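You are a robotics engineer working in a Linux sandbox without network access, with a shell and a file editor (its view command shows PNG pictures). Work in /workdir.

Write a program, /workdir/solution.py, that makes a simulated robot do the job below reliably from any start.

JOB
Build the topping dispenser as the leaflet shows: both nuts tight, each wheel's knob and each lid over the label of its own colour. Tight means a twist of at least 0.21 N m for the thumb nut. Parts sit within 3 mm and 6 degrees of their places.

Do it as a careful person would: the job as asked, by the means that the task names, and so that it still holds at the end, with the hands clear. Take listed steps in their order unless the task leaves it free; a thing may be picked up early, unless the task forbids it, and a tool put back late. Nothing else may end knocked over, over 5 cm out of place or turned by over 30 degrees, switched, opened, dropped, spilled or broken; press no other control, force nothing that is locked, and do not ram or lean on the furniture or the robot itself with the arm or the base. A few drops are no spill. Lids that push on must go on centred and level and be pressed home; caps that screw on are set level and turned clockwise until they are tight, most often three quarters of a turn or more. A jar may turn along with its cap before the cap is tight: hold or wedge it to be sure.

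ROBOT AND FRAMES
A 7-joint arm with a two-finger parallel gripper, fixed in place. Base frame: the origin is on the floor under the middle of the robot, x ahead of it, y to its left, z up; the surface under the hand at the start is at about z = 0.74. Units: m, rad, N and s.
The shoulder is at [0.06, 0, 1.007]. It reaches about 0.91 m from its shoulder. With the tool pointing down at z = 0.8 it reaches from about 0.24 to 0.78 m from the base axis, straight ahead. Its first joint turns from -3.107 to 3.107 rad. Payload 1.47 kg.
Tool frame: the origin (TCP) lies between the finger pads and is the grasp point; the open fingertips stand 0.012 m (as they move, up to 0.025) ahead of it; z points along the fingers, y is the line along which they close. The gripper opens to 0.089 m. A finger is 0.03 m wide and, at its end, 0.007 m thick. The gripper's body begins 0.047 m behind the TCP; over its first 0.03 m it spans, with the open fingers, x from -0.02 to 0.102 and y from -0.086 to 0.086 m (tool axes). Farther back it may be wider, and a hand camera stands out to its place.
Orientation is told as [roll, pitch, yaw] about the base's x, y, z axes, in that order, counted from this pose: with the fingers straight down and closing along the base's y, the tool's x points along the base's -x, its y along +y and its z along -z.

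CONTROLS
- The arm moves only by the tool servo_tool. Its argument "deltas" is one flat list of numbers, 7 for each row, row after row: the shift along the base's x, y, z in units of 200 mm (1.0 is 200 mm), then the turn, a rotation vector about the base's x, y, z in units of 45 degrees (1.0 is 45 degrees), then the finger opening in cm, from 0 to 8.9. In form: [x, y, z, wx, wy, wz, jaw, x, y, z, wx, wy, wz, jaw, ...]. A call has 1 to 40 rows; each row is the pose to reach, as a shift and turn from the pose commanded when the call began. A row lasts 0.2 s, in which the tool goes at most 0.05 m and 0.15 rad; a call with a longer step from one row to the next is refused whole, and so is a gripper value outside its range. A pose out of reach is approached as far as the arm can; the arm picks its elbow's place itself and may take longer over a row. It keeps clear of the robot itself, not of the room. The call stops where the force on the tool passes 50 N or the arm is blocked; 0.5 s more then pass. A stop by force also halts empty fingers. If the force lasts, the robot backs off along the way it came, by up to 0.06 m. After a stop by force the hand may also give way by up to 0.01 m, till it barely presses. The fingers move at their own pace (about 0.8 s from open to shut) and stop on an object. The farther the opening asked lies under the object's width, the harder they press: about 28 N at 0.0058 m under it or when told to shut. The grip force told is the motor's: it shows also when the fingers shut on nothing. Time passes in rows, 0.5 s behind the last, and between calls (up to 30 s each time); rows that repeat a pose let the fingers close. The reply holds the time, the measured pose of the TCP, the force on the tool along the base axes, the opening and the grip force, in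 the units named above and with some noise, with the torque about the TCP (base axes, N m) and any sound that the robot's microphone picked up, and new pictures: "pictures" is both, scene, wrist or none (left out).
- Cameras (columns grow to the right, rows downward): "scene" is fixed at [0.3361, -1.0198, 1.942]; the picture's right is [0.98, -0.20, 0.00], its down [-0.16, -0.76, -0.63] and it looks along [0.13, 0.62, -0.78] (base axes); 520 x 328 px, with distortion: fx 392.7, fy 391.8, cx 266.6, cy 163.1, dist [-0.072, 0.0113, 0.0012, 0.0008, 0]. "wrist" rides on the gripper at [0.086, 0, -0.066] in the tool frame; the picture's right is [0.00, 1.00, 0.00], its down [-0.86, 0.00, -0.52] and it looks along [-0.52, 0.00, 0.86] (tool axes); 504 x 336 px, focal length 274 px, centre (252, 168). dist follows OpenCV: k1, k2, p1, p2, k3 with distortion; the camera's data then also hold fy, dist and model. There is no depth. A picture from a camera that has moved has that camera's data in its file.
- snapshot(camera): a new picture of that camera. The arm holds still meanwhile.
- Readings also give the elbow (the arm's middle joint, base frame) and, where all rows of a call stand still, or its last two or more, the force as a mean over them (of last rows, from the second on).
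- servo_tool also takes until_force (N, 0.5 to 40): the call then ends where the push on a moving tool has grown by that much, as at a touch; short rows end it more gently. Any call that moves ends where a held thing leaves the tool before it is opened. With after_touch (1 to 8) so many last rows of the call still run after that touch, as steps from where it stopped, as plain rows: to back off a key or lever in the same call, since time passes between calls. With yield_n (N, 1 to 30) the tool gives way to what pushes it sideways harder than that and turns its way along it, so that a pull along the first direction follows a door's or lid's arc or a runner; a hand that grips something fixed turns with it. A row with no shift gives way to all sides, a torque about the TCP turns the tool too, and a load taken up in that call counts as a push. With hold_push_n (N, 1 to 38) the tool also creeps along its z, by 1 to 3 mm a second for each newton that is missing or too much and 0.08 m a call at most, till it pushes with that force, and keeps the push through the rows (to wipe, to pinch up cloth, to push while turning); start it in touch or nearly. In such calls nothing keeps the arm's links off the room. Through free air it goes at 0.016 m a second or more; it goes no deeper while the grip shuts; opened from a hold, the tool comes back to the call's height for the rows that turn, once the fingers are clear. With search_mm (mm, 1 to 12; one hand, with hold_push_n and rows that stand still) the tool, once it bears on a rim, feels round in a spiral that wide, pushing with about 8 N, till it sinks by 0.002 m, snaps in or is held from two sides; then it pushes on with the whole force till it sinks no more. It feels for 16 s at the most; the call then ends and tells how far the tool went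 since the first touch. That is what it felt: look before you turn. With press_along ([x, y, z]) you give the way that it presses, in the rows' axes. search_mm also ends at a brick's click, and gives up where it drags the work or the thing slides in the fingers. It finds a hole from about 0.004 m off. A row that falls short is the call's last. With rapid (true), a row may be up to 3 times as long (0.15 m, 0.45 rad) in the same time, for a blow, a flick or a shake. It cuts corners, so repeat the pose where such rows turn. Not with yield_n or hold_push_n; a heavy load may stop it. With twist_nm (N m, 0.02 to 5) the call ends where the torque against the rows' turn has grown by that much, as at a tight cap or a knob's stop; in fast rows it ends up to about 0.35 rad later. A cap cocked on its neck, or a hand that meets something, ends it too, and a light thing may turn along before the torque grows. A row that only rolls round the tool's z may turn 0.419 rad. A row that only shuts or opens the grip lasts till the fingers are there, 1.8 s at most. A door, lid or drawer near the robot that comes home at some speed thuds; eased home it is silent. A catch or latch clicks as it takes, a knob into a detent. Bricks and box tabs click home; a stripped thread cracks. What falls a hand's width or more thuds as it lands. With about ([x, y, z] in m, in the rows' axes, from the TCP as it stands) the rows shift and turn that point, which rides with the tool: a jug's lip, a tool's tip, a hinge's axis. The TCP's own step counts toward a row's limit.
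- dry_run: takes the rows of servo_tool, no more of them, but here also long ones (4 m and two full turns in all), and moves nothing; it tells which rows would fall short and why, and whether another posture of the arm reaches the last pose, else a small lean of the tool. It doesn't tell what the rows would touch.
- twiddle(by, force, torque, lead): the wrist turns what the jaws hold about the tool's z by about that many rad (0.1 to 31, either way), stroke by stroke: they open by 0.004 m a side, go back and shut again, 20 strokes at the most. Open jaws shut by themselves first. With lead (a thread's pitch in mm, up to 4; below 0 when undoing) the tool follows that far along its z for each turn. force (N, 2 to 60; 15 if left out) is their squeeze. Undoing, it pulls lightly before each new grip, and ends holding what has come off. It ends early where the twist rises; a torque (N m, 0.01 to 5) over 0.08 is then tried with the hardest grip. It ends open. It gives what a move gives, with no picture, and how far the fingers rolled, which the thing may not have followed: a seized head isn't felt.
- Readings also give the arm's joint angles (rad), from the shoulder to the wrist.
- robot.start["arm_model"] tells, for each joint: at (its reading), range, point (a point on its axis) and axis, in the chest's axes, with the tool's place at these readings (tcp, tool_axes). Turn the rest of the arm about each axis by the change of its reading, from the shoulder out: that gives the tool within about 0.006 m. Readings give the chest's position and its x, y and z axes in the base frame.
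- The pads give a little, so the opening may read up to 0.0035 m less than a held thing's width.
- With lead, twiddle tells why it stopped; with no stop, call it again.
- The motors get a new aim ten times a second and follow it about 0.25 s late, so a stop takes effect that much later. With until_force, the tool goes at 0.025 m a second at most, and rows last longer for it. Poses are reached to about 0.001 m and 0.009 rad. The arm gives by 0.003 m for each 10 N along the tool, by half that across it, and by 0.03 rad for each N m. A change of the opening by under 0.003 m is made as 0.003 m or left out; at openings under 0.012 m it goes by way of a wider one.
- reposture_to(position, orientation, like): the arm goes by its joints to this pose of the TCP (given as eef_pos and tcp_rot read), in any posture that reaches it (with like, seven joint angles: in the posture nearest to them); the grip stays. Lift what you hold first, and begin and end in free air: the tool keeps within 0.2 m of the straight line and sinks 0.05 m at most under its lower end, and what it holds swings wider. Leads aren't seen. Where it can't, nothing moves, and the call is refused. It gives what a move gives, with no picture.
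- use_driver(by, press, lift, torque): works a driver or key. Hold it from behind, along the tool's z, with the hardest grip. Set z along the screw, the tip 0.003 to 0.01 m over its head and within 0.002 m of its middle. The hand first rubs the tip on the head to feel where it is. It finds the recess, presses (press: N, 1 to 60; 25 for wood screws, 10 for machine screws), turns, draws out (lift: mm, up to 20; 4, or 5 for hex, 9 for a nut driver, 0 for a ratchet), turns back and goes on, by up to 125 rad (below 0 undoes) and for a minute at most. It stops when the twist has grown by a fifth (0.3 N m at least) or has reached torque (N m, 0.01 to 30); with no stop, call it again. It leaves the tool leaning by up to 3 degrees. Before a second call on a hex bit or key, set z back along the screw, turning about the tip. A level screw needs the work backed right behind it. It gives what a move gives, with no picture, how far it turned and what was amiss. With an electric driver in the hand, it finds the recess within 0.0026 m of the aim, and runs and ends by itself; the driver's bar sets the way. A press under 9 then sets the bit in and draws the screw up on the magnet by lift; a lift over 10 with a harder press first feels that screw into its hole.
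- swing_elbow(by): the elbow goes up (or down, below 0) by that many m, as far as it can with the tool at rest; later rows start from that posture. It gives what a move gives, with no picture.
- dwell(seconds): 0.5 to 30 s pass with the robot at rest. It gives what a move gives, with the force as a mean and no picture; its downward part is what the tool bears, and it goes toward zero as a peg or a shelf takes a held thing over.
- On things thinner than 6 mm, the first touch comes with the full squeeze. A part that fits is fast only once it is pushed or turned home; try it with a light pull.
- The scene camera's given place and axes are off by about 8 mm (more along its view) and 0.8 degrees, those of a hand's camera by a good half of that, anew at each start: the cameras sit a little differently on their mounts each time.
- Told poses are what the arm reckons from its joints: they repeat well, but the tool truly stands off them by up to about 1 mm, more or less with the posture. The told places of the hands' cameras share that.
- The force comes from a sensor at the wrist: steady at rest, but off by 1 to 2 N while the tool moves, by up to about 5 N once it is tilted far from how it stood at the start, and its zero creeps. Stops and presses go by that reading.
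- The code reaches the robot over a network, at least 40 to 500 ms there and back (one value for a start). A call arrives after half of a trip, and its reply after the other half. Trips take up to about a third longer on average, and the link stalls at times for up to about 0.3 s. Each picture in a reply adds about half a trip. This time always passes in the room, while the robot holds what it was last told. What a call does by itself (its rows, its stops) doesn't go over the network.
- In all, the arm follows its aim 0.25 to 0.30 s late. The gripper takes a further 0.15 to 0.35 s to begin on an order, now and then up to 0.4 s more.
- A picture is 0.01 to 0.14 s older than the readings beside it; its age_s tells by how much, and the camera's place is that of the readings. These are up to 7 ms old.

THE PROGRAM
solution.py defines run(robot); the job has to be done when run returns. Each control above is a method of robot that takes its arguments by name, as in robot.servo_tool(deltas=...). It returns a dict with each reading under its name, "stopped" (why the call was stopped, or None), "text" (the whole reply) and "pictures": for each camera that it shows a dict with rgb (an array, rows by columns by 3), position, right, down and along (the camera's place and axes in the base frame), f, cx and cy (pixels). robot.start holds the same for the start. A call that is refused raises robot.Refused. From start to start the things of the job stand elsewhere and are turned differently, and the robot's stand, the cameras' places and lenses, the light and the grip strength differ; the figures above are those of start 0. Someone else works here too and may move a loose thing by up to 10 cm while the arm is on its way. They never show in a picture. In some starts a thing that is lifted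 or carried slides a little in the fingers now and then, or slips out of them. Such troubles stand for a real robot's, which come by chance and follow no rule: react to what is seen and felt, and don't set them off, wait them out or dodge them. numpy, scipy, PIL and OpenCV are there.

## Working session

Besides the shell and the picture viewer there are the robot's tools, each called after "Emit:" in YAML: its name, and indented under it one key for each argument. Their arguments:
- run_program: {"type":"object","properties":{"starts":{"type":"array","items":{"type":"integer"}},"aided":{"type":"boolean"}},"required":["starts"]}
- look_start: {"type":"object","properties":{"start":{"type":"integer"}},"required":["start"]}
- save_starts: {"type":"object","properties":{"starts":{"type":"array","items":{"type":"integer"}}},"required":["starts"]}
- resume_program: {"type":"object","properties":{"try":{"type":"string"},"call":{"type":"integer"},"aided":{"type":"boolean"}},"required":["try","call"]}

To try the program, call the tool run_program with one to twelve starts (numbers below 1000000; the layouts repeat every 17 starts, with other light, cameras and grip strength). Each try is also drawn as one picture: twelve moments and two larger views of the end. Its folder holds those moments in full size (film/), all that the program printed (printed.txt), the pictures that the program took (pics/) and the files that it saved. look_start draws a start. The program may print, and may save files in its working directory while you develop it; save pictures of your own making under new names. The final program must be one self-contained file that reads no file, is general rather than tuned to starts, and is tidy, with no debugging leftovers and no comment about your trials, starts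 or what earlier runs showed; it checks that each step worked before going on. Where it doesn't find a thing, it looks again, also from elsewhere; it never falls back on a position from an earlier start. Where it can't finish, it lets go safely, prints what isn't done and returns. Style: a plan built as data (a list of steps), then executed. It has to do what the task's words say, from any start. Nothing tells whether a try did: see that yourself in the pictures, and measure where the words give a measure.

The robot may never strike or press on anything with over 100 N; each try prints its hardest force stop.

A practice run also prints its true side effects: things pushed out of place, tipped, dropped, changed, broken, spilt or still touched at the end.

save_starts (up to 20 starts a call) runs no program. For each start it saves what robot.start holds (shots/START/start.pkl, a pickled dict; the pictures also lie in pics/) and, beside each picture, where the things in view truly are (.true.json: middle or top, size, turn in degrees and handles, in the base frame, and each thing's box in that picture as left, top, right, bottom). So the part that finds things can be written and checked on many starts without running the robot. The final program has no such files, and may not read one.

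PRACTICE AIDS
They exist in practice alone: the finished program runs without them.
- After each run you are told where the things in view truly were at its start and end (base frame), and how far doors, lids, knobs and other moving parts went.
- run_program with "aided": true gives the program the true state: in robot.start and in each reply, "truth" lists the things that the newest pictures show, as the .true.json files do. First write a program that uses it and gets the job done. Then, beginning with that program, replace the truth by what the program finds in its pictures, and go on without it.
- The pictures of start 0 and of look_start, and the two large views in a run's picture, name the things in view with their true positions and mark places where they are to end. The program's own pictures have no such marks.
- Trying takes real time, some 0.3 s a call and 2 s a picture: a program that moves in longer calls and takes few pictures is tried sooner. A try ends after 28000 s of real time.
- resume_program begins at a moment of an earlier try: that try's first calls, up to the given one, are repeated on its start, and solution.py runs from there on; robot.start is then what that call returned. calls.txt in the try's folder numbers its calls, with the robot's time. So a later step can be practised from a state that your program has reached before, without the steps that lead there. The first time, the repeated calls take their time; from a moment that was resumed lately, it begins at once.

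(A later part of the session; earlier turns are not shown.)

View /tmp/p.png

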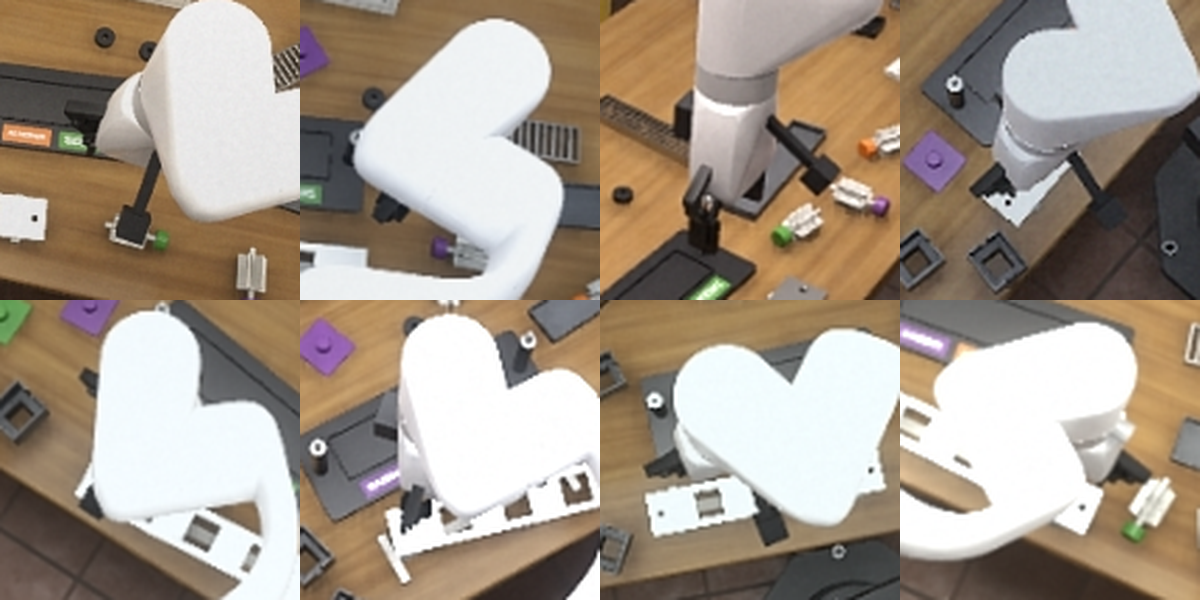

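```bash
cd /workdir && wc -l src/*.py && cat src/70_job.py src/80_plan.py
```

```text
   102 src/10_geom.py
   115 src/20_shape.py
   124 src/25_parts.py
   145 src/27_kinds.py
   183 src/30_view.py
   104 src/35_chart.py
   170 src/40_arm.py
   290 src/50_scene.py
   323 src/60_planner.py
   413 src/70_job.py
    49 src/80_plan.py
  2018 total
# ---------------------------------------------------------------- the job

NUT_TORQUE, NUT_PITCH = 0.3, 1.25
ON_THE_TABLE = (0, 8 * MM, 16 * MM)
SWEEPS = (0.58, 0.42)
MOST_SLIDE = (0.02, 15 * DEG)


class Job:
    def __init__(self, robot, seats):
        self.arm, self.scene = Arm(robot), Scene()
        self.planner = Planner(self.arm, self.scene, seats)
        self.held, self.grasp, self.in_hand, self.origin = None, None, None, None
        self.focus, self.seat = None, None

    # ---- moving and looking

    @property
    def load(self):
        """The points of the held part in the tool's frame."""
        return carry(self.in_hand, self.held.kind.shape.filling)

    def go(self, goal):
        """Moves the hand to the goal. Where a part that had sagged in the fingers would meet the dispenser, it feels its way."""
        def clear(pose):
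            sagged = (Thing(self.held.kind, shifted(pose @ self.in_hand, -by * UP)) for by in (0.02, 0.04, 0.06))
            return all(thing.gap(self.scene.built()) > 8 * MM for thing in sagged)

        if not self.held and self.arm.wound_up():
            self.straighten_up()
        route = self.planner.carrying_route(goal, self.held, self.load) if self.held else self.planner.route(goal)
        free = list(itertools.takewhile(clear, route)) if self.held else route
        self.arm.move(free)
        self.arm.move(route[len(free):], until_force=5)

    def back_off(self, by=HOVER):
        self.arm.move_to(backed_off(self.arm.aim, by))

    def straighten_up(self):
        """Raises the hand above everything and brings the arm into its usual posture."""
        bearing, radius, z, spin, *_ = self.arm.polar(self.arm.pose)
        height = self.scene.table + 0.37
        above = shifted(self.arm.aim, (height - z) * UP)
        if self.arm.follow(self.arm.line(self.arm.aim, above, 0.04)) and self.arm.pose[2, 3] < height - 0.08:
            self.arm.call("swing_elbow", by=0.3)
            self.arm.move_to(above)
        radius, spin = np.clip(radius, 0.4, 0.55), np.clip(spin, -90 * DEG, 90 * DEG)
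        for part in (1, 0.6, 0):
            with suppress(Trouble):
                return self.arm.unwind(self.arm.pose_at(part * bearing, radius, height, spin))

    def overlook(self, bearing, way, radius):
        """A picture from high up, looking round the shoulder one way or the other."""
        pose = self.arm.pose_at(bearing, radius, self.scene.table + 0.31, way * 90 * DEG, 0, -4 * DEG)
        self.go(pose @ frame(rotation=turn(12 * DEG * LEFT)))
        if self.arm.jaw < Arm.OPEN:
            self.arm.set_jaw(Arm.OPEN)
        return self.arm.look()

    def look_at(self, point, distance, angles):
        """Pictures with the point in their middle. Each has the hand's spin, and a nod toward looking straight down."""
        views = []
        for spin, nod in angles[::self.ways()[0]]:
            rotation = self.arm.pose_at(heading(point - self.arm.shoulder), 0, 0, spin * DEG)[:3, :3] @ turn(nod * DEG * LEFT)
            pose = frame(point - rotation @ carry(self.arm.eye.mount, distance * unit(UP - 0.15 * LEFT)), rotation)
            self.go(self.planner.lifted(pose))
            views.append(self.arm.look())
        return views

    def ways(self):
        """The two ways in which the camera can be turned, the nearer one first."""
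        return (1, -1) if self.arm.reply["joint angles"][6] > 0 else (-1, 1)

    def sweep(self, radius):
        middle = heading(self.scene.stand.middle - self.arm.shoulder)
        return [self.overlook(middle + way * angle * DEG, way, radius + 0.03 * way)
                for way in self.ways() for angle in range(-66, 50, 22)]

    def look_round(self, point):
        bearing, radius = self.arm.polar(frame(point, FINGERS_DOWN))[:2]
        radius = np.clip(radius, 0.38, 0.59)
        return [self.overlook(bearing + way * back / radius, way, radius + out)
                for way in self.ways() for back, out in ((-0.26, 0), (-0.16, 0.06), (-0.08, -0.06), (0.03, 0))]

    def glance(self, hover, kind):
        """A second picture from beside the pose; it takes in the near end of a long part."""
        inward = np.sign(hover[:3, 1] @ (self.arm.shoulder - hover[:3, 3]))
        self.go(self.planner.lifted(hover @ frame((max(kind.shape.filling[:, 0].max() - 0.07, 0), 0.05 * inward, -0.03))))
        return self.arm.look()

    # ---- finding things

    def find_stand(self):
        for way, angle in itertools.product(self.ways(), (-15, -40, 10, -65, 35, -90, 60)):
            self.scene.things = []
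            view = self.overlook(way * angle * DEG, way, 0.5)
            for stand in self.scene.sightings(self.scene.chart_of([view], view.pose[:3, 3], 0.8), STAND)[:1]:
                stand.mounted, self.scene.stand, self.scene.things = True, stand, [stand]
                angles = (150, 20), (80, 0), (10, 20), (-40, -10), (-90, 25), (-150, 0)
                views = self.look_at(stand.middle, 0.27, angles)
                if self.scene.calibrate(views, stand.pose, 4) > 0.7 and self.scene.calibrate(views, self.felt(stand), 0) > 0.7:
                    return
        raise Trouble("the stand is not to be seen")

    def felt(self, stand):
        """The stand's pose at the height that a light touch on its pocket's floor tells."""
        self.arm.jaw = 0.02
        floor = carry(stand.pose, (0, MIDLINE * MM, BASE_HEIGHT * MM + fingertip(self.arm.jaw)))
        tool = self.arm.pose_at(*self.arm.polar(frame(floor, FINGERS_DOWN))[:3], 0)
        self.go(backed_off(tool, 0.02))
        higher = self.arm.feel_to(backed_off(tool, -8 * MM), 3, backed_off(tool, 9 * MM), 0.7 * MM) - 8 * MM
        touched = self.arm.reply["stopped"] and abs(higher) < 5 * MM
        self.back_off()
        return shifted(stand.pose, higher * UP) if touched else stand.pose

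    def find_parts(self):
        views = []
        for radius in SWEEPS:
            views += self.sweep(radius)
            self.scene.take_stock(views)
            if not self.scene.missing():
                return
        self.comb(views)

    def search(self, point):
        """Looks again, first round the point and then everywhere, till all parts are accounted for."""
        views = self.look_round(point)
        self.scene.review(views)
        self.hunt(views, point, 0.2, ON_THE_TABLE)
        along = np.clip(carry(inverse(self.scene.stand.pose), point)[0], -0.12, 0.12)
        self.hunt_on_dispenser(views, along)
        for radius in SWEEPS:
            if self.scene.missing():
                views += self.sweep(radius)
                self.scene.review(views)
                self.comb(views)

    def comb(self, views):
        """Searches all of the table and the dispenser for the parts that are missing."""
        middle = heading(self.scene.stand.middle - self.arm.shoulder)
        for angle, radius in itertools.product((0, 28, -28, 56, -56), (0.36, 0.72)):
            self.hunt(views, self.arm.pose_at(middle + angle * DEG, radius, 0, 0)[:3, 3], 0.19, ON_THE_TABLE)
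        for along in (-0.12, 0, 0.12):
            self.hunt_on_dispenser(views, along)

    def hunt_on_dispenser(self, views, along):
        top = max(thing.points[:, 2].max() for thing in self.scene.built()) - self.scene.table
        self.hunt(views, carry(self.scene.stand.pose, (along, 0, 0)), 0.07, np.arange(24 * MM, top + 8 * MM, 8 * MM))

    def hunt(self, views, centre, reach, rises):
        for kind in self.scene.missing():
            seated = [Thing(kind, self.seat.releases(self.scene.stand)[0])] if self.seat and self.seat.kind is kind else []
            for _ in self.scene.lacking(kind):
                if not self.examine(seated + self.scene.rummage(kind, views, centre, reach, rises), views):
                    break

    def examine(self, guesses, views):
        """Looks closely at the likeliest guesses. Returns whether one of them is a missing part."""
        rated = [thing for merit, thing in self.scene.weigh(guesses, views) if merit > FAIR_FIT]
        for _ in range(2):
            if not rated:
                break
            kind, middle, height = rated[0].kind, rated[0].middle, rated[0].points[:, 2].min() - self.scene.table
            here = [thing for thing in rated if length(thing.middle - middle) < 0.04]
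            rated = [thing for thing in rated if thing not in here]
            close = self.look_at(middle, 0.28 if kind.long else 0.2, ((150, 10), (60, 0), (-20, 20), (-110, 0)))
            rises = np.add(ON_THE_TABLE, max(height - 8 * MM, 0))
            for merit, thing in self.scene.weigh(here[:8] + self.scene.rummage(kind, close, middle, 0.03, rises), views + close)[:1]:
                self.scene.settle(thing, views + close)
                if merit > GOOD_FIT - 0.05 and thing.station in self.scene.lacking(kind):
                    self.scene.things.append(thing)
                    return True
        return False

    # ---- taking and moving parts

    def surround(self, thing, tool, opening):
        """Brings the open fingers to this pose in the thing's frame, after a last look at the thing."""
        kind, self.focus = thing.kind, thing.middle
        self.arm.jaw, hover = opening, backed_off(thing.pose @ tool)
        views = [self.glance(hover, kind)] if kind in (TRAY, GRATE) else []
        self.go(hover)
        doubt = spread(2, 1, 1, 2) if kind is BRIDGE else spread(2, 0, 0, 3 * (kind is not NUT or tilt(thing.pose) > 30 * DEG))
        pose, share = self.scene.fit(thing, views + [self.arm.look()], doubt, reaches=(5, 3, 2, 2))
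        if share < FAIR_FIT - 0.2 * self.planner.whim:
            raise self.lose(thing, "is not where it was")
        thing.pose, tool = pose, pose @ tool
        short = self.arm.feel_to(tool, 6, backed_off(tool, HOVER - 5 * MM))
        if short > (2.5 if self.arm.reply["stopped"] else 5) * MM:
            raise self.lose(thing, "could not be reached: the hand met something")

    def lose(self, thing, reason):
        """Forgets where the thing is, so that it will be looked for."""
        self.scene.things, self.focus = self.scene.without(thing), thing.middle
        return Trouble(f"the {thing.kind.name} {reason}")

    def pick(self, thing, grasp):
        self.surround(thing, grasp.tool, grasp.width + PLAY)
        self.arm.set_jaw(grasp.width - 10 * MM)
        if abs(self.arm.opening - grasp.width + MM) > 3.5 * MM:
            raise self.lose(thing, "was not between the fingers")
        self.held, self.grasp, self.in_hand, self.origin = thing, grasp, inverse(grasp.tool), thing.pose
        if thing.gap(self.scene.built()) > 3 * MM:
            self.back_off(LIFT)
        elif self.arm.feel_to(backed_off(self.arm.aim, LIFT), 12) > 5 * MM:
            self.let_go()
            raise self.lose(thing, "is stuck")

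    def let_go(self):
        self.held.pose, self.held = self.arm.pose @ self.in_hand, None
        self.arm.set_jaw(self.grasp.width + PLAY)

    def check_grip(self, view):
        """Measures how far the part has slid down or swivelled between the pads. Returns whether it was seen there."""
        thing, camera, tip = self.held, inverse(view.pose) @ view.tool, fingertip(self.grasp.width)
        if not self.arm.squeezing:
            raise Trouble(f"the {thing.kind.name} slipped out of the fingers")
        pivot = (tip + max(self.load[:, 2].min(), tip - 25 * MM)) / 2 * UP
        lengthwise = 0.02 if thing.kind in (TRAY, GRATE) and self.grasp.upright else 2

        def fit(down, swivel, reaches=(8, 6, 4, 3, 2, 2)):
            return fit_edges([(view, thing.kind.shape, ())], lambda x: [camera @ nudged(self.in_hand, x, pivot)],
                             np.r_[lengthwise * MM, MM, 3 * MM, DEG, 4 * DEG, DEG], reaches,
                             np.r_[-down * MM * view.tool[2, :3], 0, swivel * DEG, 0])

        step, share = fit(0, 0, (4, 3, 3, 2, 2))
        swivels = range(-72, 73, 8) if thing.kind is WHEEL else range(-24, 25, 8) if share < 0.6 else (0,)
        farther = max(itertools.starmap(fit, itertools.product((0, 4, 8), swivels)), key=lambda result: result[1])
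        if farther[1] > share + 0.06:
            step, share = farther
        if share >= POOR_FIT:
            self.in_hand = nudged(self.in_hand, step, pivot)
        thing.pose = view.tool @ self.in_hand
        return share >= POOR_FIT

    def put_down(self, place):
        """Carries the held part to the place and lets it go. One that may end askew has to be looked for afterwards."""
        thing, planned = self.held, place @ inverse(self.in_hand)
        self.go(backed_off(planned, LIFT))
        seen = self.check_grip(self.arm.look())
        self.focus, tool = carry(place, thing.kind.shape.middle), shifted(place @ inverse(self.in_hand), -1.5 * MM * UP)
        if not near(tool, planned, *MOST_SLIDE):
            raise Trouble(f"the {thing.kind.name} has slid too far in the fingers")
        if self.arm.feel_to(tool, 3, backed_off(tool, LIFT - 5 * MM)) > 12 * MM and seen:
            self.scene.bare &= ~self.scene.covered([Thing(thing.kind, place)], 0.02)
            raise Trouble(f"something is in the way where the {thing.kind.name} was to be put down")
        self.let_go()
        if seen and tilt(place) < DEG:
            thing.pose = flat(*thing.pose[:2, 3], place[2, 3], heading(thing.pose[:, 0]))
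        else:
            self.scene.things.remove(thing)
        self.back_off()

    def rearrange(self, shift):
        thing = shift.thing
        if shift.grasp:
            self.pick(thing, shift.grasp)
            self.put_down(shift.place)
        else:
            way = difference(thing.pose, shift.place)[0]
            self.surround(thing, inverse(thing.pose) @ shift.tool, shift.opening)
            self.scene.things.remove(thing)
            self.focus = thing.middle + way
            self.arm.feel_to(shifted(self.arm.aim, way + 0.01 * unit(way)), 12)
            self.arm.move_to(shifted(self.arm.aim, -0.008 * unit(way)))
            self.back_off()
        if self.scene.missing():
            self.search(self.focus)

    def fetch(self, seat):
        """Takes a part for the seat in hand, in a grasp that it can be mounted with."""
        for _ in range(7):
            choices, onward = [thing for thing in self.scene.loose() if seat.takes(thing)], self.planner.seating_costs(seat)
            if not choices:
                raise Trouble(f"no {seat.kind.name} for this place is to be seen")
            thing = min(choices, key=lambda each: (each.gap(self.scene.built()) > 3 * MM, not self.planner.gets_cut_off(each),
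                                                   self.planner.best_grasp(each, onward)[0], self.planner.best_grasp(each)[0]))
            cost, grasp = self.planner.best_grasp(thing, onward)
            if np.isfinite(cost):
                return self.pick(thing, grasp)
            self.rearrange(self.planner.remedy(thing))
        raise Trouble(f"there is no way to take the {seat.kind.name}")

    def bring_forward(self):
        """Parks those parts elsewhere that the growing dispenser would cut off from the hand."""
        for _ in range(6):
            thing = next(filter(self.planner.gets_cut_off, self.scene.loose()), None)
            if thing:
                self.rearrange(self.planner.remedy(thing))

    # ---- mounting

    def insert(self, seat):
        """Brings the held part over its seat, aims anew and lowers it. Returns how far above its place it stopped."""
        kind, others = seat.kind, self.scene.without(self.held)
        tools = seat.releases(self.scene.stand) @ inverse(self.in_hand)
        turning = np.abs(self.arm.links(tools).spin - self.arm.reply["joint angles"][6])
        which = np.argmin(self.planner.strain(tools, self.grasp.width, others) + 0.02 * turning)
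        self.go(shifted(tools[which], (kind.entry + 25) * MM * UP))
        self.focus, view = tools[which, :3, 3], self.arm.look()
        seen = self.check_grip(view)
        self.scene.follow_dispenser([view])
        tool = seat.releases(self.scene.stand)[which] @ inverse(self.in_hand)
        room = self.planner.room(tool[None], self.grasp.width + PLAY, others)[0]
        if not (seen and near(tool, tools[which], *MOST_SLIDE) and room > -MM):
            raise Trouble(f"the {kind.name} has slid too far in the fingers")
        self.arm.move_to(shifted(tool, (kind.entry + 6) * MM * UP), until_force=6)
        high = self.arm.feel_to(shifted(tool, -4 * MM * UP), 4) - 4 * MM
        if kind.push and high > 1.8 * MM:
            self.arm.press(kind.push, search_mm=3.0)
        if kind in (HOPPER, LID):
            self.arm.press(kind.push)
            if 1.5 * MM < self.arm.pose[2, 3] - tool[2, 3] < (kind.entry - 2) * MM:
                self.arm.press(35)
        return self.arm.pose[2, 3] - tool[2, 3]

    def set_in(self, seat):
        """Fetches a part, puts it in the seat and opens the fingers."""
        self.seat = seat
        self.fetch(seat)
        thing = self.held
        for _ in range(3):
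            if self.insert(seat) < 0.5 * seat.kind.entry * MM:
                self.let_go()
                return thing
            self.back_off(0.035)
        raise Trouble(f"the {seat.kind.name} does not go in")

    def confirm(self, seat, thing):
        """Draws the hand back and measures whether the part sits in its place. A wheel is free to roll there."""
        self.back_off()
        thing.pose[2, 3] = seat.pose(self.scene.stand)[2, 3]
        views = [self.arm.look(), self.glance(self.arm.aim, thing.kind)]
        self.scene.follow_dispenser(views)
        tries = [nudged(frame(), np.r_[0, 0, rise * MM, 0, roll * DEG, 0], thing.kind.shape.middle)
                 for rise in (0, 4) for roll in (range(-24, 25, 12) if thing.kind is WHEEL else (0,))]
        thing.pose, share = self.scene.fit(thing, views, spread(2, 3, 2, 2), tries, (5, 4, 3, 2, 2))
        if share < POOR_FIT or not seat.holds(thing, self.scene.stand):
            raise self.lose(thing, "does not sit in its place")
        thing.mounted, self.scene.filled[seat], self.seat = True, thing, None

    def mount(self, seat):
        self.confirm(seat, self.set_in(seat))

    def screw_on(self, seat):
        """Sets a nut on its stud, runs it down and tightens it. One that is on the stud already is first eased off."""
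        foot = seat.pose(self.scene.stand)[:3, 3]
        nut = next((nut for nut in self.scene.loose(NUT) if length(nut.pose[:3, 3] - foot - 4 * MM * UP) < 7 * MM), None)
        if nut:
            grasp = self.planner.best_grasp(nut, self.planner.seating_costs(seat, self.scene.without(nut)))[1]
            self.surround(nut, grasp.tool, grasp.width + PLAY)
            self.twiddle(-3.0, 2 * NUT_TORQUE)
        else:
            nut = self.set_in(seat)
        height = np.clip(nut.pose[2, 3] - foot[2], 0, NUT.drop * MM)
        for _ in range(5):
            tool = flat(*foot[:2], foot[2] + height) @ NUT.grasps[0].tool
            self.arm.move_to(frame(tool[:3, 3], turn(heading(-self.arm.aim[:, 0]) * UP) @ FINGERS_DOWN))
            stopped = self.twiddle(20.0, NUT_TORQUE)
            if "torque" in stopped:
                return self.confirm(seat, nut)
            if "nothing" in stopped:
                break
            height = max(height - self.arm.reply["fingers rolled"] / (2 * np.pi) * NUT_PITCH * MM, 0)
        raise self.lose(nut, "does not get tight")

    def twiddle(self, angle, torque):
        stopped = self.arm.call("twiddle", by=angle, force=15.0, torque=torque, lead=float(np.copysign(NUT_PITCH, angle)))
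        return stopped or ""

    def inspect(self):
        """Measures once more that every part which can be seen sits in its place."""
        views = self.look_round(self.scene.stand.middle)
        self.scene.follow_dispenser(views)
        for seat, thing in self.scene.filled.items():
            pose, share = self.scene.fit(thing, views, spread(1, 1, 1, 1))
            if share > GOOD_FIT and not seat.holds(Thing(thing.kind, pose), self.scene.stand) or self.scene.gone(thing, views):
                print(f"The {seat.kind.name} at {seat.x} mm along the stand may have left its place.")

    # ---- when something goes wrong

    def empty_hand(self):
        if self.held:
            self.held.pose = self.arm.pose @ self.in_hand
        if self.held and self.arm.squeezing:
            self.back_off(0.03)
            self.check_grip(self.arm.look())
            self.put_down(self.planner.refuge(self.held, inverse(self.in_hand), self.grasp.width, self.origin))
            return
        if self.held:
            self.lose(self.held, "fell")
            self.held = None
        elif self.arm.squeezing:
            self.arm.set_jaw(self.arm.opening + PLAY)
        if self.arm.pose[2, 3] < self.scene.table + 0.3:
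            self.back_off()

    def recover(self):
        """Empties the hand and finds out anew where things are."""
        self.empty_hand()
        self.straighten_up()
        if self.focus is not None:
            self.search(self.focus)

    def withdraw(self):
        """Leaves the hand empty, open and well clear of everything."""
        self.empty_hand()
        self.straighten_up()
        self.arm.jaw = Arm.OPEN
        bearing, _, z, spin, *_ = self.arm.polar(self.arm.aim)
        self.go(self.arm.pose_at(bearing, 0.35, z, spin))


# ---------------------------------------------------------------- the plan, in the leaflet's order

BASE_SEATS = [Seat(TRAY, 0, BASE_HEIGHT), Seat(GRATE, 0, 17.5)]
UPPER_SEATS = [
    Seat(BRIDGE, 0, 100),
    *(Seat(NUT, x, 108) for x in POSTS),
    *(Seat(CHUTE, x, 86) for x in STATIONS),
    *(Seat(WHEEL, x, 114.6, y=MIDLINE - 9) for x in STATIONS),
    *(Seat(HOPPER, x, 138) for x in STATIONS),
    *(Seat(LID, x, 229) for x in STATIONS),
]


def mounting(seats):
    return [(f"mount the {seat.kind.name} at {seat.x} mm along the stand", Job.screw_on if seat.kind is NUT else Job.mount, seat)
            for seat in seats]


PLAN = [
    ("raise the arm", Job.straighten_up),
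    ("find the stand and read its labels", Job.find_stand),
    ("find the parts", Job.find_parts),
    *mounting(BASE_SEATS),
    ("bring forward the parts behind the stand", Job.bring_forward),
    *mounting(UPPER_SEATS),
    ("inspect the dispenser", Job.inspect),
]
ATTEMPTS = 6


def carry_out(job, title, action, *arguments):
    """Does one step, recovering and trying again where it goes wrong. Returns whether it got done."""
    for attempt in range(ATTEMPTS):
        job.planner.whim = min(0.15 * attempt, 0.5)
        try:
            if attempt and action is not Job.withdraw:
                job.recover()
            action(job, *arguments)
            return True
        except Trouble as trouble:
            print(f"{title}: {trouble}")
    return False


def run(robot):
    job = Job(robot, BASE_SEATS + UPPER_SEATS)
    left = list(itertools.dropwhile(lambda step: carry_out(job, *step), PLAN))
    carry_out(job, "withdraw the hand", Job.withdraw)
    print(f"Not done: {'; '.join(title for title, *_ in left)}." if left else "The dispenser is built.")
```

```bash
cd /workdir && cat src/27_kinds.py src/40_arm.py
```

```text
@lru_cache
def hand_spheres(opening):
    """Spheres that wrap the fingers, the gripper and the camera: rows of x, y, z and radius in the tool's frame."""
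    half, tip = opening / MM / 2, fingertip(opening) / MM
    spheres = [(0, 0, -z, r) for z, r in ((100, 45), (135, 48), (175, 62), (225, 56), (270, 58))]
    spheres += [(88, 0, -72, 27), (62, 0, -102, 21)]
    for side in (-1, 1):
        spheres += [(0, side * (half / 2 + 22), -88, 25), (0, side * 22, -67, 22)]
        for back, r, count in ((3.5, 3.5, 4), (11, 4, 4), (19, 4.5, 4), (27, 6, 3), (36, 8, 3), (47, 13, 2), (60, 21, 1)):
            spheres += [(x, side * (half + r), tip - back, r) for x in np.linspace(-1, 1, count) * max(15 - r, 0)]
    return np.array(spheres) * MM


@dataclass(eq=False)
class Grasp:
    """The tool's pose in a part's frame. Parts are mounted with upright grasps; leaning ones reach farther."""
    tool: np.ndarray
    width: float
    upright: bool
    cost: float


ALONG_Y, ALONG_X, ALL_ROUND = (0, 180), (90, 270), range(0, 360, 15)
LEANS = (15, 28, 40, 50, 58, -15, -28)


def grasps(width, point, headings, leans=(0, *LEANS), toward_camera=0, cost=0.0):
    """Grasps whose fingers reach down to the point. At heading 0 they close along y, with the camera toward -x."""
    found = []
    for angle, lean in itertools.product(np.multiply(headings, DEG), np.multiply(leans, DEG)):
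        upright = turn(angle * UP) @ FINGERS_DOWN
        rotation = upright @ turn(lean * LEFT)
        touch = np.array([-11 * MM * np.clip(lean / (45 * DEG), -1, 1), 0, fingertip(width * MM)])
        dip = (15 * MM - abs(touch[0])) * abs(np.sin(lean))
        position = (point + toward_camera * upright[:, 0]) * MM + dip * UP - rotation @ touch
        found.append(Grasp(frame(position, rotation), width * MM, lean == 0, cost))
    return found


def off_centre(width, z, offsets, leans=(0, *LEANS)):
    """Grasps across a long part, so far to either side of its middle."""
    return [grasp for offset in offsets for side in (-1, 1)
            for grasp in grasps(width, (side * offset, 0, z), ALONG_Y, leans, cost=offset / 50)]


def overturned(upright, height):
    """The same grasps for a part of this height that lies upside down."""
    flip = frame(height * MM * UP, turn(np.pi * AHEAD))
    return [Grasp(flip @ grasp.tool, grasp.width, False, 0.8) for grasp in upright]


def rescues(width, point, headings, reaches=((0, 4),), leans=range(-170, 181, 10)):
    """Grasps from all round the point, for a part that has fallen over; it lies so far aside and behind the fingertips."""
    found = []
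    for angle, lean, (aside, behind) in itertools.product(headings, leans, reaches):
        rotation = turn(angle * DEG * UP) @ FINGERS_DOWN @ turn(lean * DEG * LEFT)
        touch = aside * MM, 0, fingertip(width * MM) - behind * MM
        found.append(Grasp(frame(np.multiply(point, MM) - rotation @ touch, rotation), width * MM, False,
                           0.8 + 0.02 * (abs(aside) - behind)))
    return found


def attitudes(tilts, headings=(0,)):
    """Upright, and tipped by each of the tilts toward each of the headings."""
    return [np.eye(3)] + [turn(by * DEG * AHEAD) @ turn(angle * DEG * UP) for by in tilts for angle in headings]


def stages(tilts_and_heights, headings=(0, 90)):
    return [(attitude, height * MM) for by, height in tilts_and_heights for attitude in attitudes((by,), headings)[1:]]


ASKEW = attitudes((6, 13, 22), (0, 60, 90, 120)) + attitudes((34, 48), (0, 25, 155))[1:]
ANY_WAY = attitudes((18, 35, 50, 64, 78, 90, 106, 125, 145, 163), range(0, 180, 30)) + attitudes((180,))[1:]


@dataclass(eq=False)
class Kind:
    """A sort of thing.

    entry: how far it slides into its seat; drop: how far above the seat it is let go (mm); push: how hard it is
    pressed home (N); laid: how it lies at first; fallen: how it may lie after a fall; stages: in which attitudes
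    and how high it may be let go on the way to standing upright again.
    """
    name: str
    shape: Shape
    count: int = 1
    symmetry: int = 1
    grasps: list = ()
    entry: float = 0
    push: float = 0
    drop: float = 0
    laid: tuple = (frame(),)
    fallen: list = ()
    stages: list = ()

    @property
    def long(self):
        return self.shape.filling[:, 0].max() > 0.1

    def lying(self, attitude, height=0.0):
        """The pose in this attitude with the middle over the origin and the lowest point at the height."""
        middle = attitude @ self.shape.middle
        return frame((*-middle[:2], height - (self.shape.filling @ attitude[2]).min()), attitude)


STAND = Kind("stand", stand_shape())
LEAFLET = Kind("leaflet", leaflet_shape(), laid=(frame(5 * MM * UP, turn(60 * DEG * AHEAD)),))
HAND = Kind("hand", Shape().bulk(140, 170, -250, 25, x=35))
TRAY = Kind("crumb tray", tray_shape(), 1, 2, entry=6, push=8, fallen=ASKEW, grasps=[
    *grasps(58, (0, 0, 7.5), ALONG_Y, (0,)), *grasps(58, (0, 0, 4.5), ALONG_Y, LEANS),
    *off_centre(58, 7.5, (25, 60, 100), (0,)), *off_centre(58, 4.5, (25, 60, 100), LEANS)])
GRATE = Kind("grate", grate_shape(), 1, 2, entry=4, push=6, drop=9, fallen=ASKEW, grasps=[
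    *grasps(51, (0, 0, 6), ALONG_Y, (0,)), *grasps(51, (0, 0, 3), ALONG_Y, LEANS), *grasps(51, (0, 0, 11), ALONG_Y, (0,), cost=1),
    *off_centre(51, 6, (40, 75), (0,)), *off_centre(51, 3, (40, 100))])
BRIDGE = Kind("bridge plate", bridge_shape(), 1, 2, entry=22, push=8, laid=(flat(z=12 * MM), frame()), fallen=ASKEW, grasps=[
    *grasps(58, (0, 0, -6), ALONG_Y, (0,)), *grasps(58, (0, 0, -1), ALONG_Y, (0,), cost=0.4),
    *grasps(58, (0, 0, 2), ALONG_Y, cost=0.6), *off_centre(58, 2, (35, 70), (0,)),
    *grasps(43, (-40, 0, 2), ALONG_X, (0,), cost=1), *grasps(43, (40, 0, 2), ALONG_X, (0,), cost=1)])
NUT = Kind("thumb nut", nut_shape(), 2, 24, entry=8, push=6, drop=6.3, fallen=attitudes((20, 35, 60, 90, 120, 150, 180)),
           stages=stages(((5, 6), (20, 8), (90, 2), (90, 6), (85, 10)), (0,)), grasps=[
    *grasps(30, (0, 0, 3), ALL_ROUND), *grasps(30, (0, 0, 8), ALL_ROUND, (0, 15, 28, 40), cost=1),
    *overturned(grasps(30, (0, 0, 4), ALL_ROUND), 16),
    *rescues(30, (0, 0, 10), ALL_ROUND, ((0, 3),), (-90, -60, -45, -30, 30, 45, 60, 90))])
CHUTE = Kind("chute", chute_shape(), 3, 2, entry=22, push=12, fallen=ANY_WAY, stages=stages(((90, 0),)), grasps=[
    *grasps(52, (0, 0, 36), ALONG_X), *grasps(52, (0, 0, 46), ALONG_X, (0,), cost=0.4),
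    *grasps(58, (0, 0, 34), ALONG_Y), *grasps(58, (0, 0, 46), ALONG_Y, (0,), cost=0.5),
    *rescues(52, (0, 0, 39), ALONG_X), *rescues(58, (0, 0, 39), ALONG_Y)])
WHEEL = Kind("paddle wheel", wheel_shape(), 3, 1, entry=31, fallen=attitudes((-90, -60, -35, -15, 15, 35, 60, 90)), grasps=[
    *grasps(26, (0, -39, 3.5), ALONG_X, (0,)), *grasps(26, (0, -39, 9), ALONG_X, (0,), cost=0.8),
    *grasps(26, (0, -36, 4), ALONG_X, LEANS),
    *grasps(38, (0, 14, 6), ALONG_X, cost=0.8), *grasps(38, (0, 27, 8), ALONG_X, LEANS, cost=1.2),
    *rescues(26, (0, -35, 17), ALONG_X, ((0, 7),), range(-80, 81, 20))])
HOPPER = Kind("hopper", hopper_shape(), 3, 2, entry=9, push=20, fallen=ANY_WAY, stages=stages(((90, 0),)), grasps=[
    *grasps(65, (0, 0, 70), ALONG_Y), *grasps(65, (0, 0, 66), ALONG_Y, (50, 58), -15, 0.4),
    *grasps(59, (0, 0, 76), ALONG_X, cost=0.2), *grasps(59, (0, 0, 66), ALONG_X, (50, 58), -15, 0.4),
    *rescues(65, (0, 0, 49), ALONG_Y, ((0, 2),)), *rescues(59, (0, 0, 49), ALONG_X, ((0, 2),)),
    *rescues(65, (0, 0, 70), ALONG_Y, ((0, -4),), range(-100, 101, 10)),
    *rescues(59, (0, 0, 70), ALONG_X, ((0, -4),), range(-100, 101, 10))])
LID = Kind("lid", lid_shape(), 3, 2, entry=7, push=20, fallen=ANY_WAY,
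           stages=stages(((25, 3), (45, 3), (60, 3), (45, 15), (60, 15), (60, 28), (140, 2))), grasps=[
    *grasps(20, (0, 0, 12.5), ALL_ROUND),
    *rescues(65, (0, 0, 9), ALONG_Y, ((0, 3), (-8, 3))), *rescues(59, (0, 0, 9), ALONG_X, ((0, 3), (-8, 3)))])
PARTS = (BRIDGE, GRATE, TRAY, HOPPER, CHUTE, LID, WHEEL, NUT)


# ---------------------------------------------------------------- the arm

class Trouble(Exception):
    """A step did not work out."""


@dataclass
class Posture:
    """stretch: from shoulder to wrist; bend: how far the hand is from pointing along the forearm; spin: the last joint."""
    wrist: np.ndarray
    elbow: np.ndarray
    stretch: np.ndarray
    bend: np.ndarray
    spin: np.ndarray


class Arm:
    """Moves the tool, and knows roughly where the arm's links are for a pose of the tool."""
    UPPER_ARM, FOREARM, FOREARM_BEND, WRIST_BACK, WRIST_SIDE = 0.2977, 0.3512, 12.75 * DEG, 0.2468, 0.076
    STRETCH, SPIN, LEAN, OPEN = 0.641, 2.9, 71 * DEG, 0.089

    def __init__(self, robot):
        self.robot, self.jaw = robot, self.OPEN
        chest = frame(robot.start["chest position"], np.transpose(robot.start["chest axes"]))
        self.shoulder = carry(chest, robot.start["arm_model"]["point"][1])
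        self.note(robot.start)
        self.aim = self.pose
        self.eye = Eye(inverse(self.pose) @ camera_pose(robot.start["pictures"]["wrist"]))

    def note(self, reply):
        self.reply, self.opening = reply, reply["opening"]
        self.pose = frame(reply["eef_pos"], Rotation.from_euler("xyz", reply["tcp_rot"]).as_matrix() @ FINGERS_DOWN)

    def pose_at(self, bearing, radius, z, spin, lean_x=0.0, lean_y=0.0):
        """A pose from polar figures about the shoulder. At spin 0 the camera is on the far side of the hand."""
        about = flat(*self.shoulder[:2], 0, bearing)
        return about @ frame((radius, 0, z), turn((lean_x, lean_y, 0)) @ turn((np.pi - spin) * UP) @ FINGERS_DOWN)

    def polar(self, pose):
        out = pose[:2, 3] - self.shoulder[:2]
        rotation = turn(-heading(out) * UP) @ pose[:3, :3] @ FINGERS_DOWN
        lean = unit(np.cross(UP, rotation[:, 2])) * tilt(rotation)
        spin = wrap(np.pi - heading(turn(-lean) @ rotation[:, 0]))
        return np.array([heading(out), length(out), pose[2, 3], spin, *lean[:2]])

    def links(self, poses):
        """The arm's posture for each pose, with the elbow up."""
        axis = poses[:, :3, 2]
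        forearm = poses[:, :3, 3] - self.WRIST_BACK * axis - self.shoulder
        behind = forearm.copy()
        for _ in range(4):
            side = unit(axis * (forearm * axis).sum(1, keepdims=True) - forearm)
            wrist = behind + self.WRIST_SIDE * side
            stretch = np.linalg.norm(wrist, axis=1, keepdims=True)
            out = wrist / stretch
            above = unit(UP - out * out[:, 2:])
            slope = np.arccos(np.clip((stretch ** 2 + self.FOREARM ** 2 - self.UPPER_ARM ** 2)
                                      / (2 * stretch * self.FOREARM), -1, 1))
            forearm = out * np.cos(slope + self.FOREARM_BEND) - above * np.sin(slope + self.FOREARM_BEND)
        elbow = wrist - self.FOREARM * (out * np.cos(slope) - above * np.sin(slope))
        across = np.cross(out, above)
        return Posture(wrist + self.shoulder, elbow + self.shoulder, stretch[:, 0],
                       bend=(axis * np.cross(forearm, across)).sum(1) + 0.6 * np.abs((axis * across).sum(1)),
                       spin=np.arctan2((side * poses[:, :3, 1]).sum(1), -(side * poses[:, :3, 0]).sum(1)))

    def wound_up(self):
        """Whether the elbow or the shoulder has drifted far from the usual posture."""
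        return (length(self.links(self.pose[None]).elbow[0] - self.reply["elbow"]) > 0.07
                or abs(self.reply["joint angles"][0] - self.polar(self.pose)[0]) > 1.2)

    def drawn_in(self, poses):
        """The poses, each moved toward the shoulder as far as it takes to be within reach."""
        poses = np.array(poses)
        for _ in range(3):
            excess = np.maximum(self.links(poses).stretch - self.STRETCH - 3 * MM, 0)
            poses[:, :2, 3] += excess[:, None] * unit(self.shoulder[:2] - poses[:, :2, 3])
        return poses

    def ends(self, start, goal):
        """Polar figures for a move from here, with the spins on the same side of its limit as the last joint."""
        a, b = self.polar(start), self.polar(goal)
        for figures, joint in ((a, self.reply["joint angles"][6]), (b, self.links(goal[None]).spin[0])):
            figures[3] = joint + wrap(figures[3] - joint)
        return a, b

    def arc(self, start, goal):
        """Poses round the shoulder from start to goal, a row apart."""
        a, b = self.ends(start, goal)
        bearing, radius, z, spin, *lean = b - a
        count = max(length((bearing * max(a[1], b[1]), radius, z)) / 0.04, length((bearing - spin, *lean)) / 0.125)
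        return list(self.drawn_in([self.pose_at(*(a + part * (b - a))) for part in steps(count)]))

    def line(self, start, goal, step=0.025):
        return list(self.drawn_in(straight(start, goal, step)))

    def rows(self, poses):
        """The rows of one call, for as many of the poses as a call takes."""
        rows = []
        for pose in poses[:40]:
            shift, swing = difference(self.aim, pose)
            if length(swing) > 2.8:
                break
            rows.append([*shift / 0.2, *swing / (45 * DEG), np.clip(100 * self.jaw, 0, 8.9)])
        return np.array(rows)

    def call(self, control, aim=None, **arguments):
        """Runs a control and keeps track of the commanded pose. Returns why it stopped early, or None."""
        try:
            self.note(getattr(self.robot, control)(**arguments))
        except self.robot.Refused as refusal:
            raise Trouble(f"{control} was refused: {refusal}") from refusal
        self.aim = self.pose
        if "left the tool" in (self.reply["stopped"] or ""):
            raise Trouble("the part slipped out of the fingers")
        if aim is not None and not self.reply["stopped"] and near(aim, self.pose, 1.5 * MM, 1.5 * DEG):
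            self.aim = between(aim, self.pose, 0.25)
        return self.reply["stopped"]

    def follow(self, poses, **options):
        """Goes through the poses. Returns why the arm stopped early, or None."""
        poses = [pose for a, b in itertools.pairwise([self.aim, *poses]) for pose in straight(a, b, 0.047, 0.145)]
        while poses:
            rows = self.rows(poses)
            aim, poses = poses[len(rows) - 1], poses[len(rows):]
            if self.call("servo_tool", aim, deltas=rows.ravel().tolist(), **options):
                return self.reply["stopped"]
            if not near(aim, self.pose, 0.025, 12 * DEG):
                return "the arm fell short"
        return None

    def move(self, poses, **options):
        stopped = self.follow(poses, **options)
        if stopped:
            raise Trouble(f"a move ended early: {stopped}")

    def move_to(self, goal, **options):
        self.move(self.line(self.aim, goal), **options)

    def feel_to(self, goal, force, via=None, step=5 * MM):
        """Goes slowly toward the goal till it meets that much force. Returns how far it stayed short."""
        start = self.aim if via is None else via
        self.follow(self.line(self.aim, start, 5 * MM) + self.line(start, goal, step), until_force=force)
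        return unit(difference(start, goal)[0]) @ difference(self.pose, goal)[0]

    def press(self, force, **options):
        self.rest(5, hold_push_n=force, press_along=[0.0, 0.0, -1.0], **options)

    def unwind(self, pose):
        """Goes to the pose with the elbow up and the arm in one plane."""
        bearing, _, _, spin, *_ = self.polar(pose)
        angles = Rotation.from_matrix(pose[:3, :3] @ FINGERS_DOWN).as_euler("xyz")
        self.call("reposture_to", position=pose[:3, 3].tolist(), orientation=angles.tolist(),
                  like=[float(bearing), -0.2, 0.0, 1.9, 0.0, 1.44, float(spin)])

    def rest(self, rows=1, **options):
        return self.follow([self.aim] * rows, **options)

    @property
    def squeezing(self):
        return self.opening > self.jaw + 3 * MM

    def set_jaw(self, opening):
        self.jaw = opening
        self.rest()

    def look(self):
        self.rest(pictures="wrist")
        return View(self.reply["pictures"]["wrist"], self.eye, self.opening)
```

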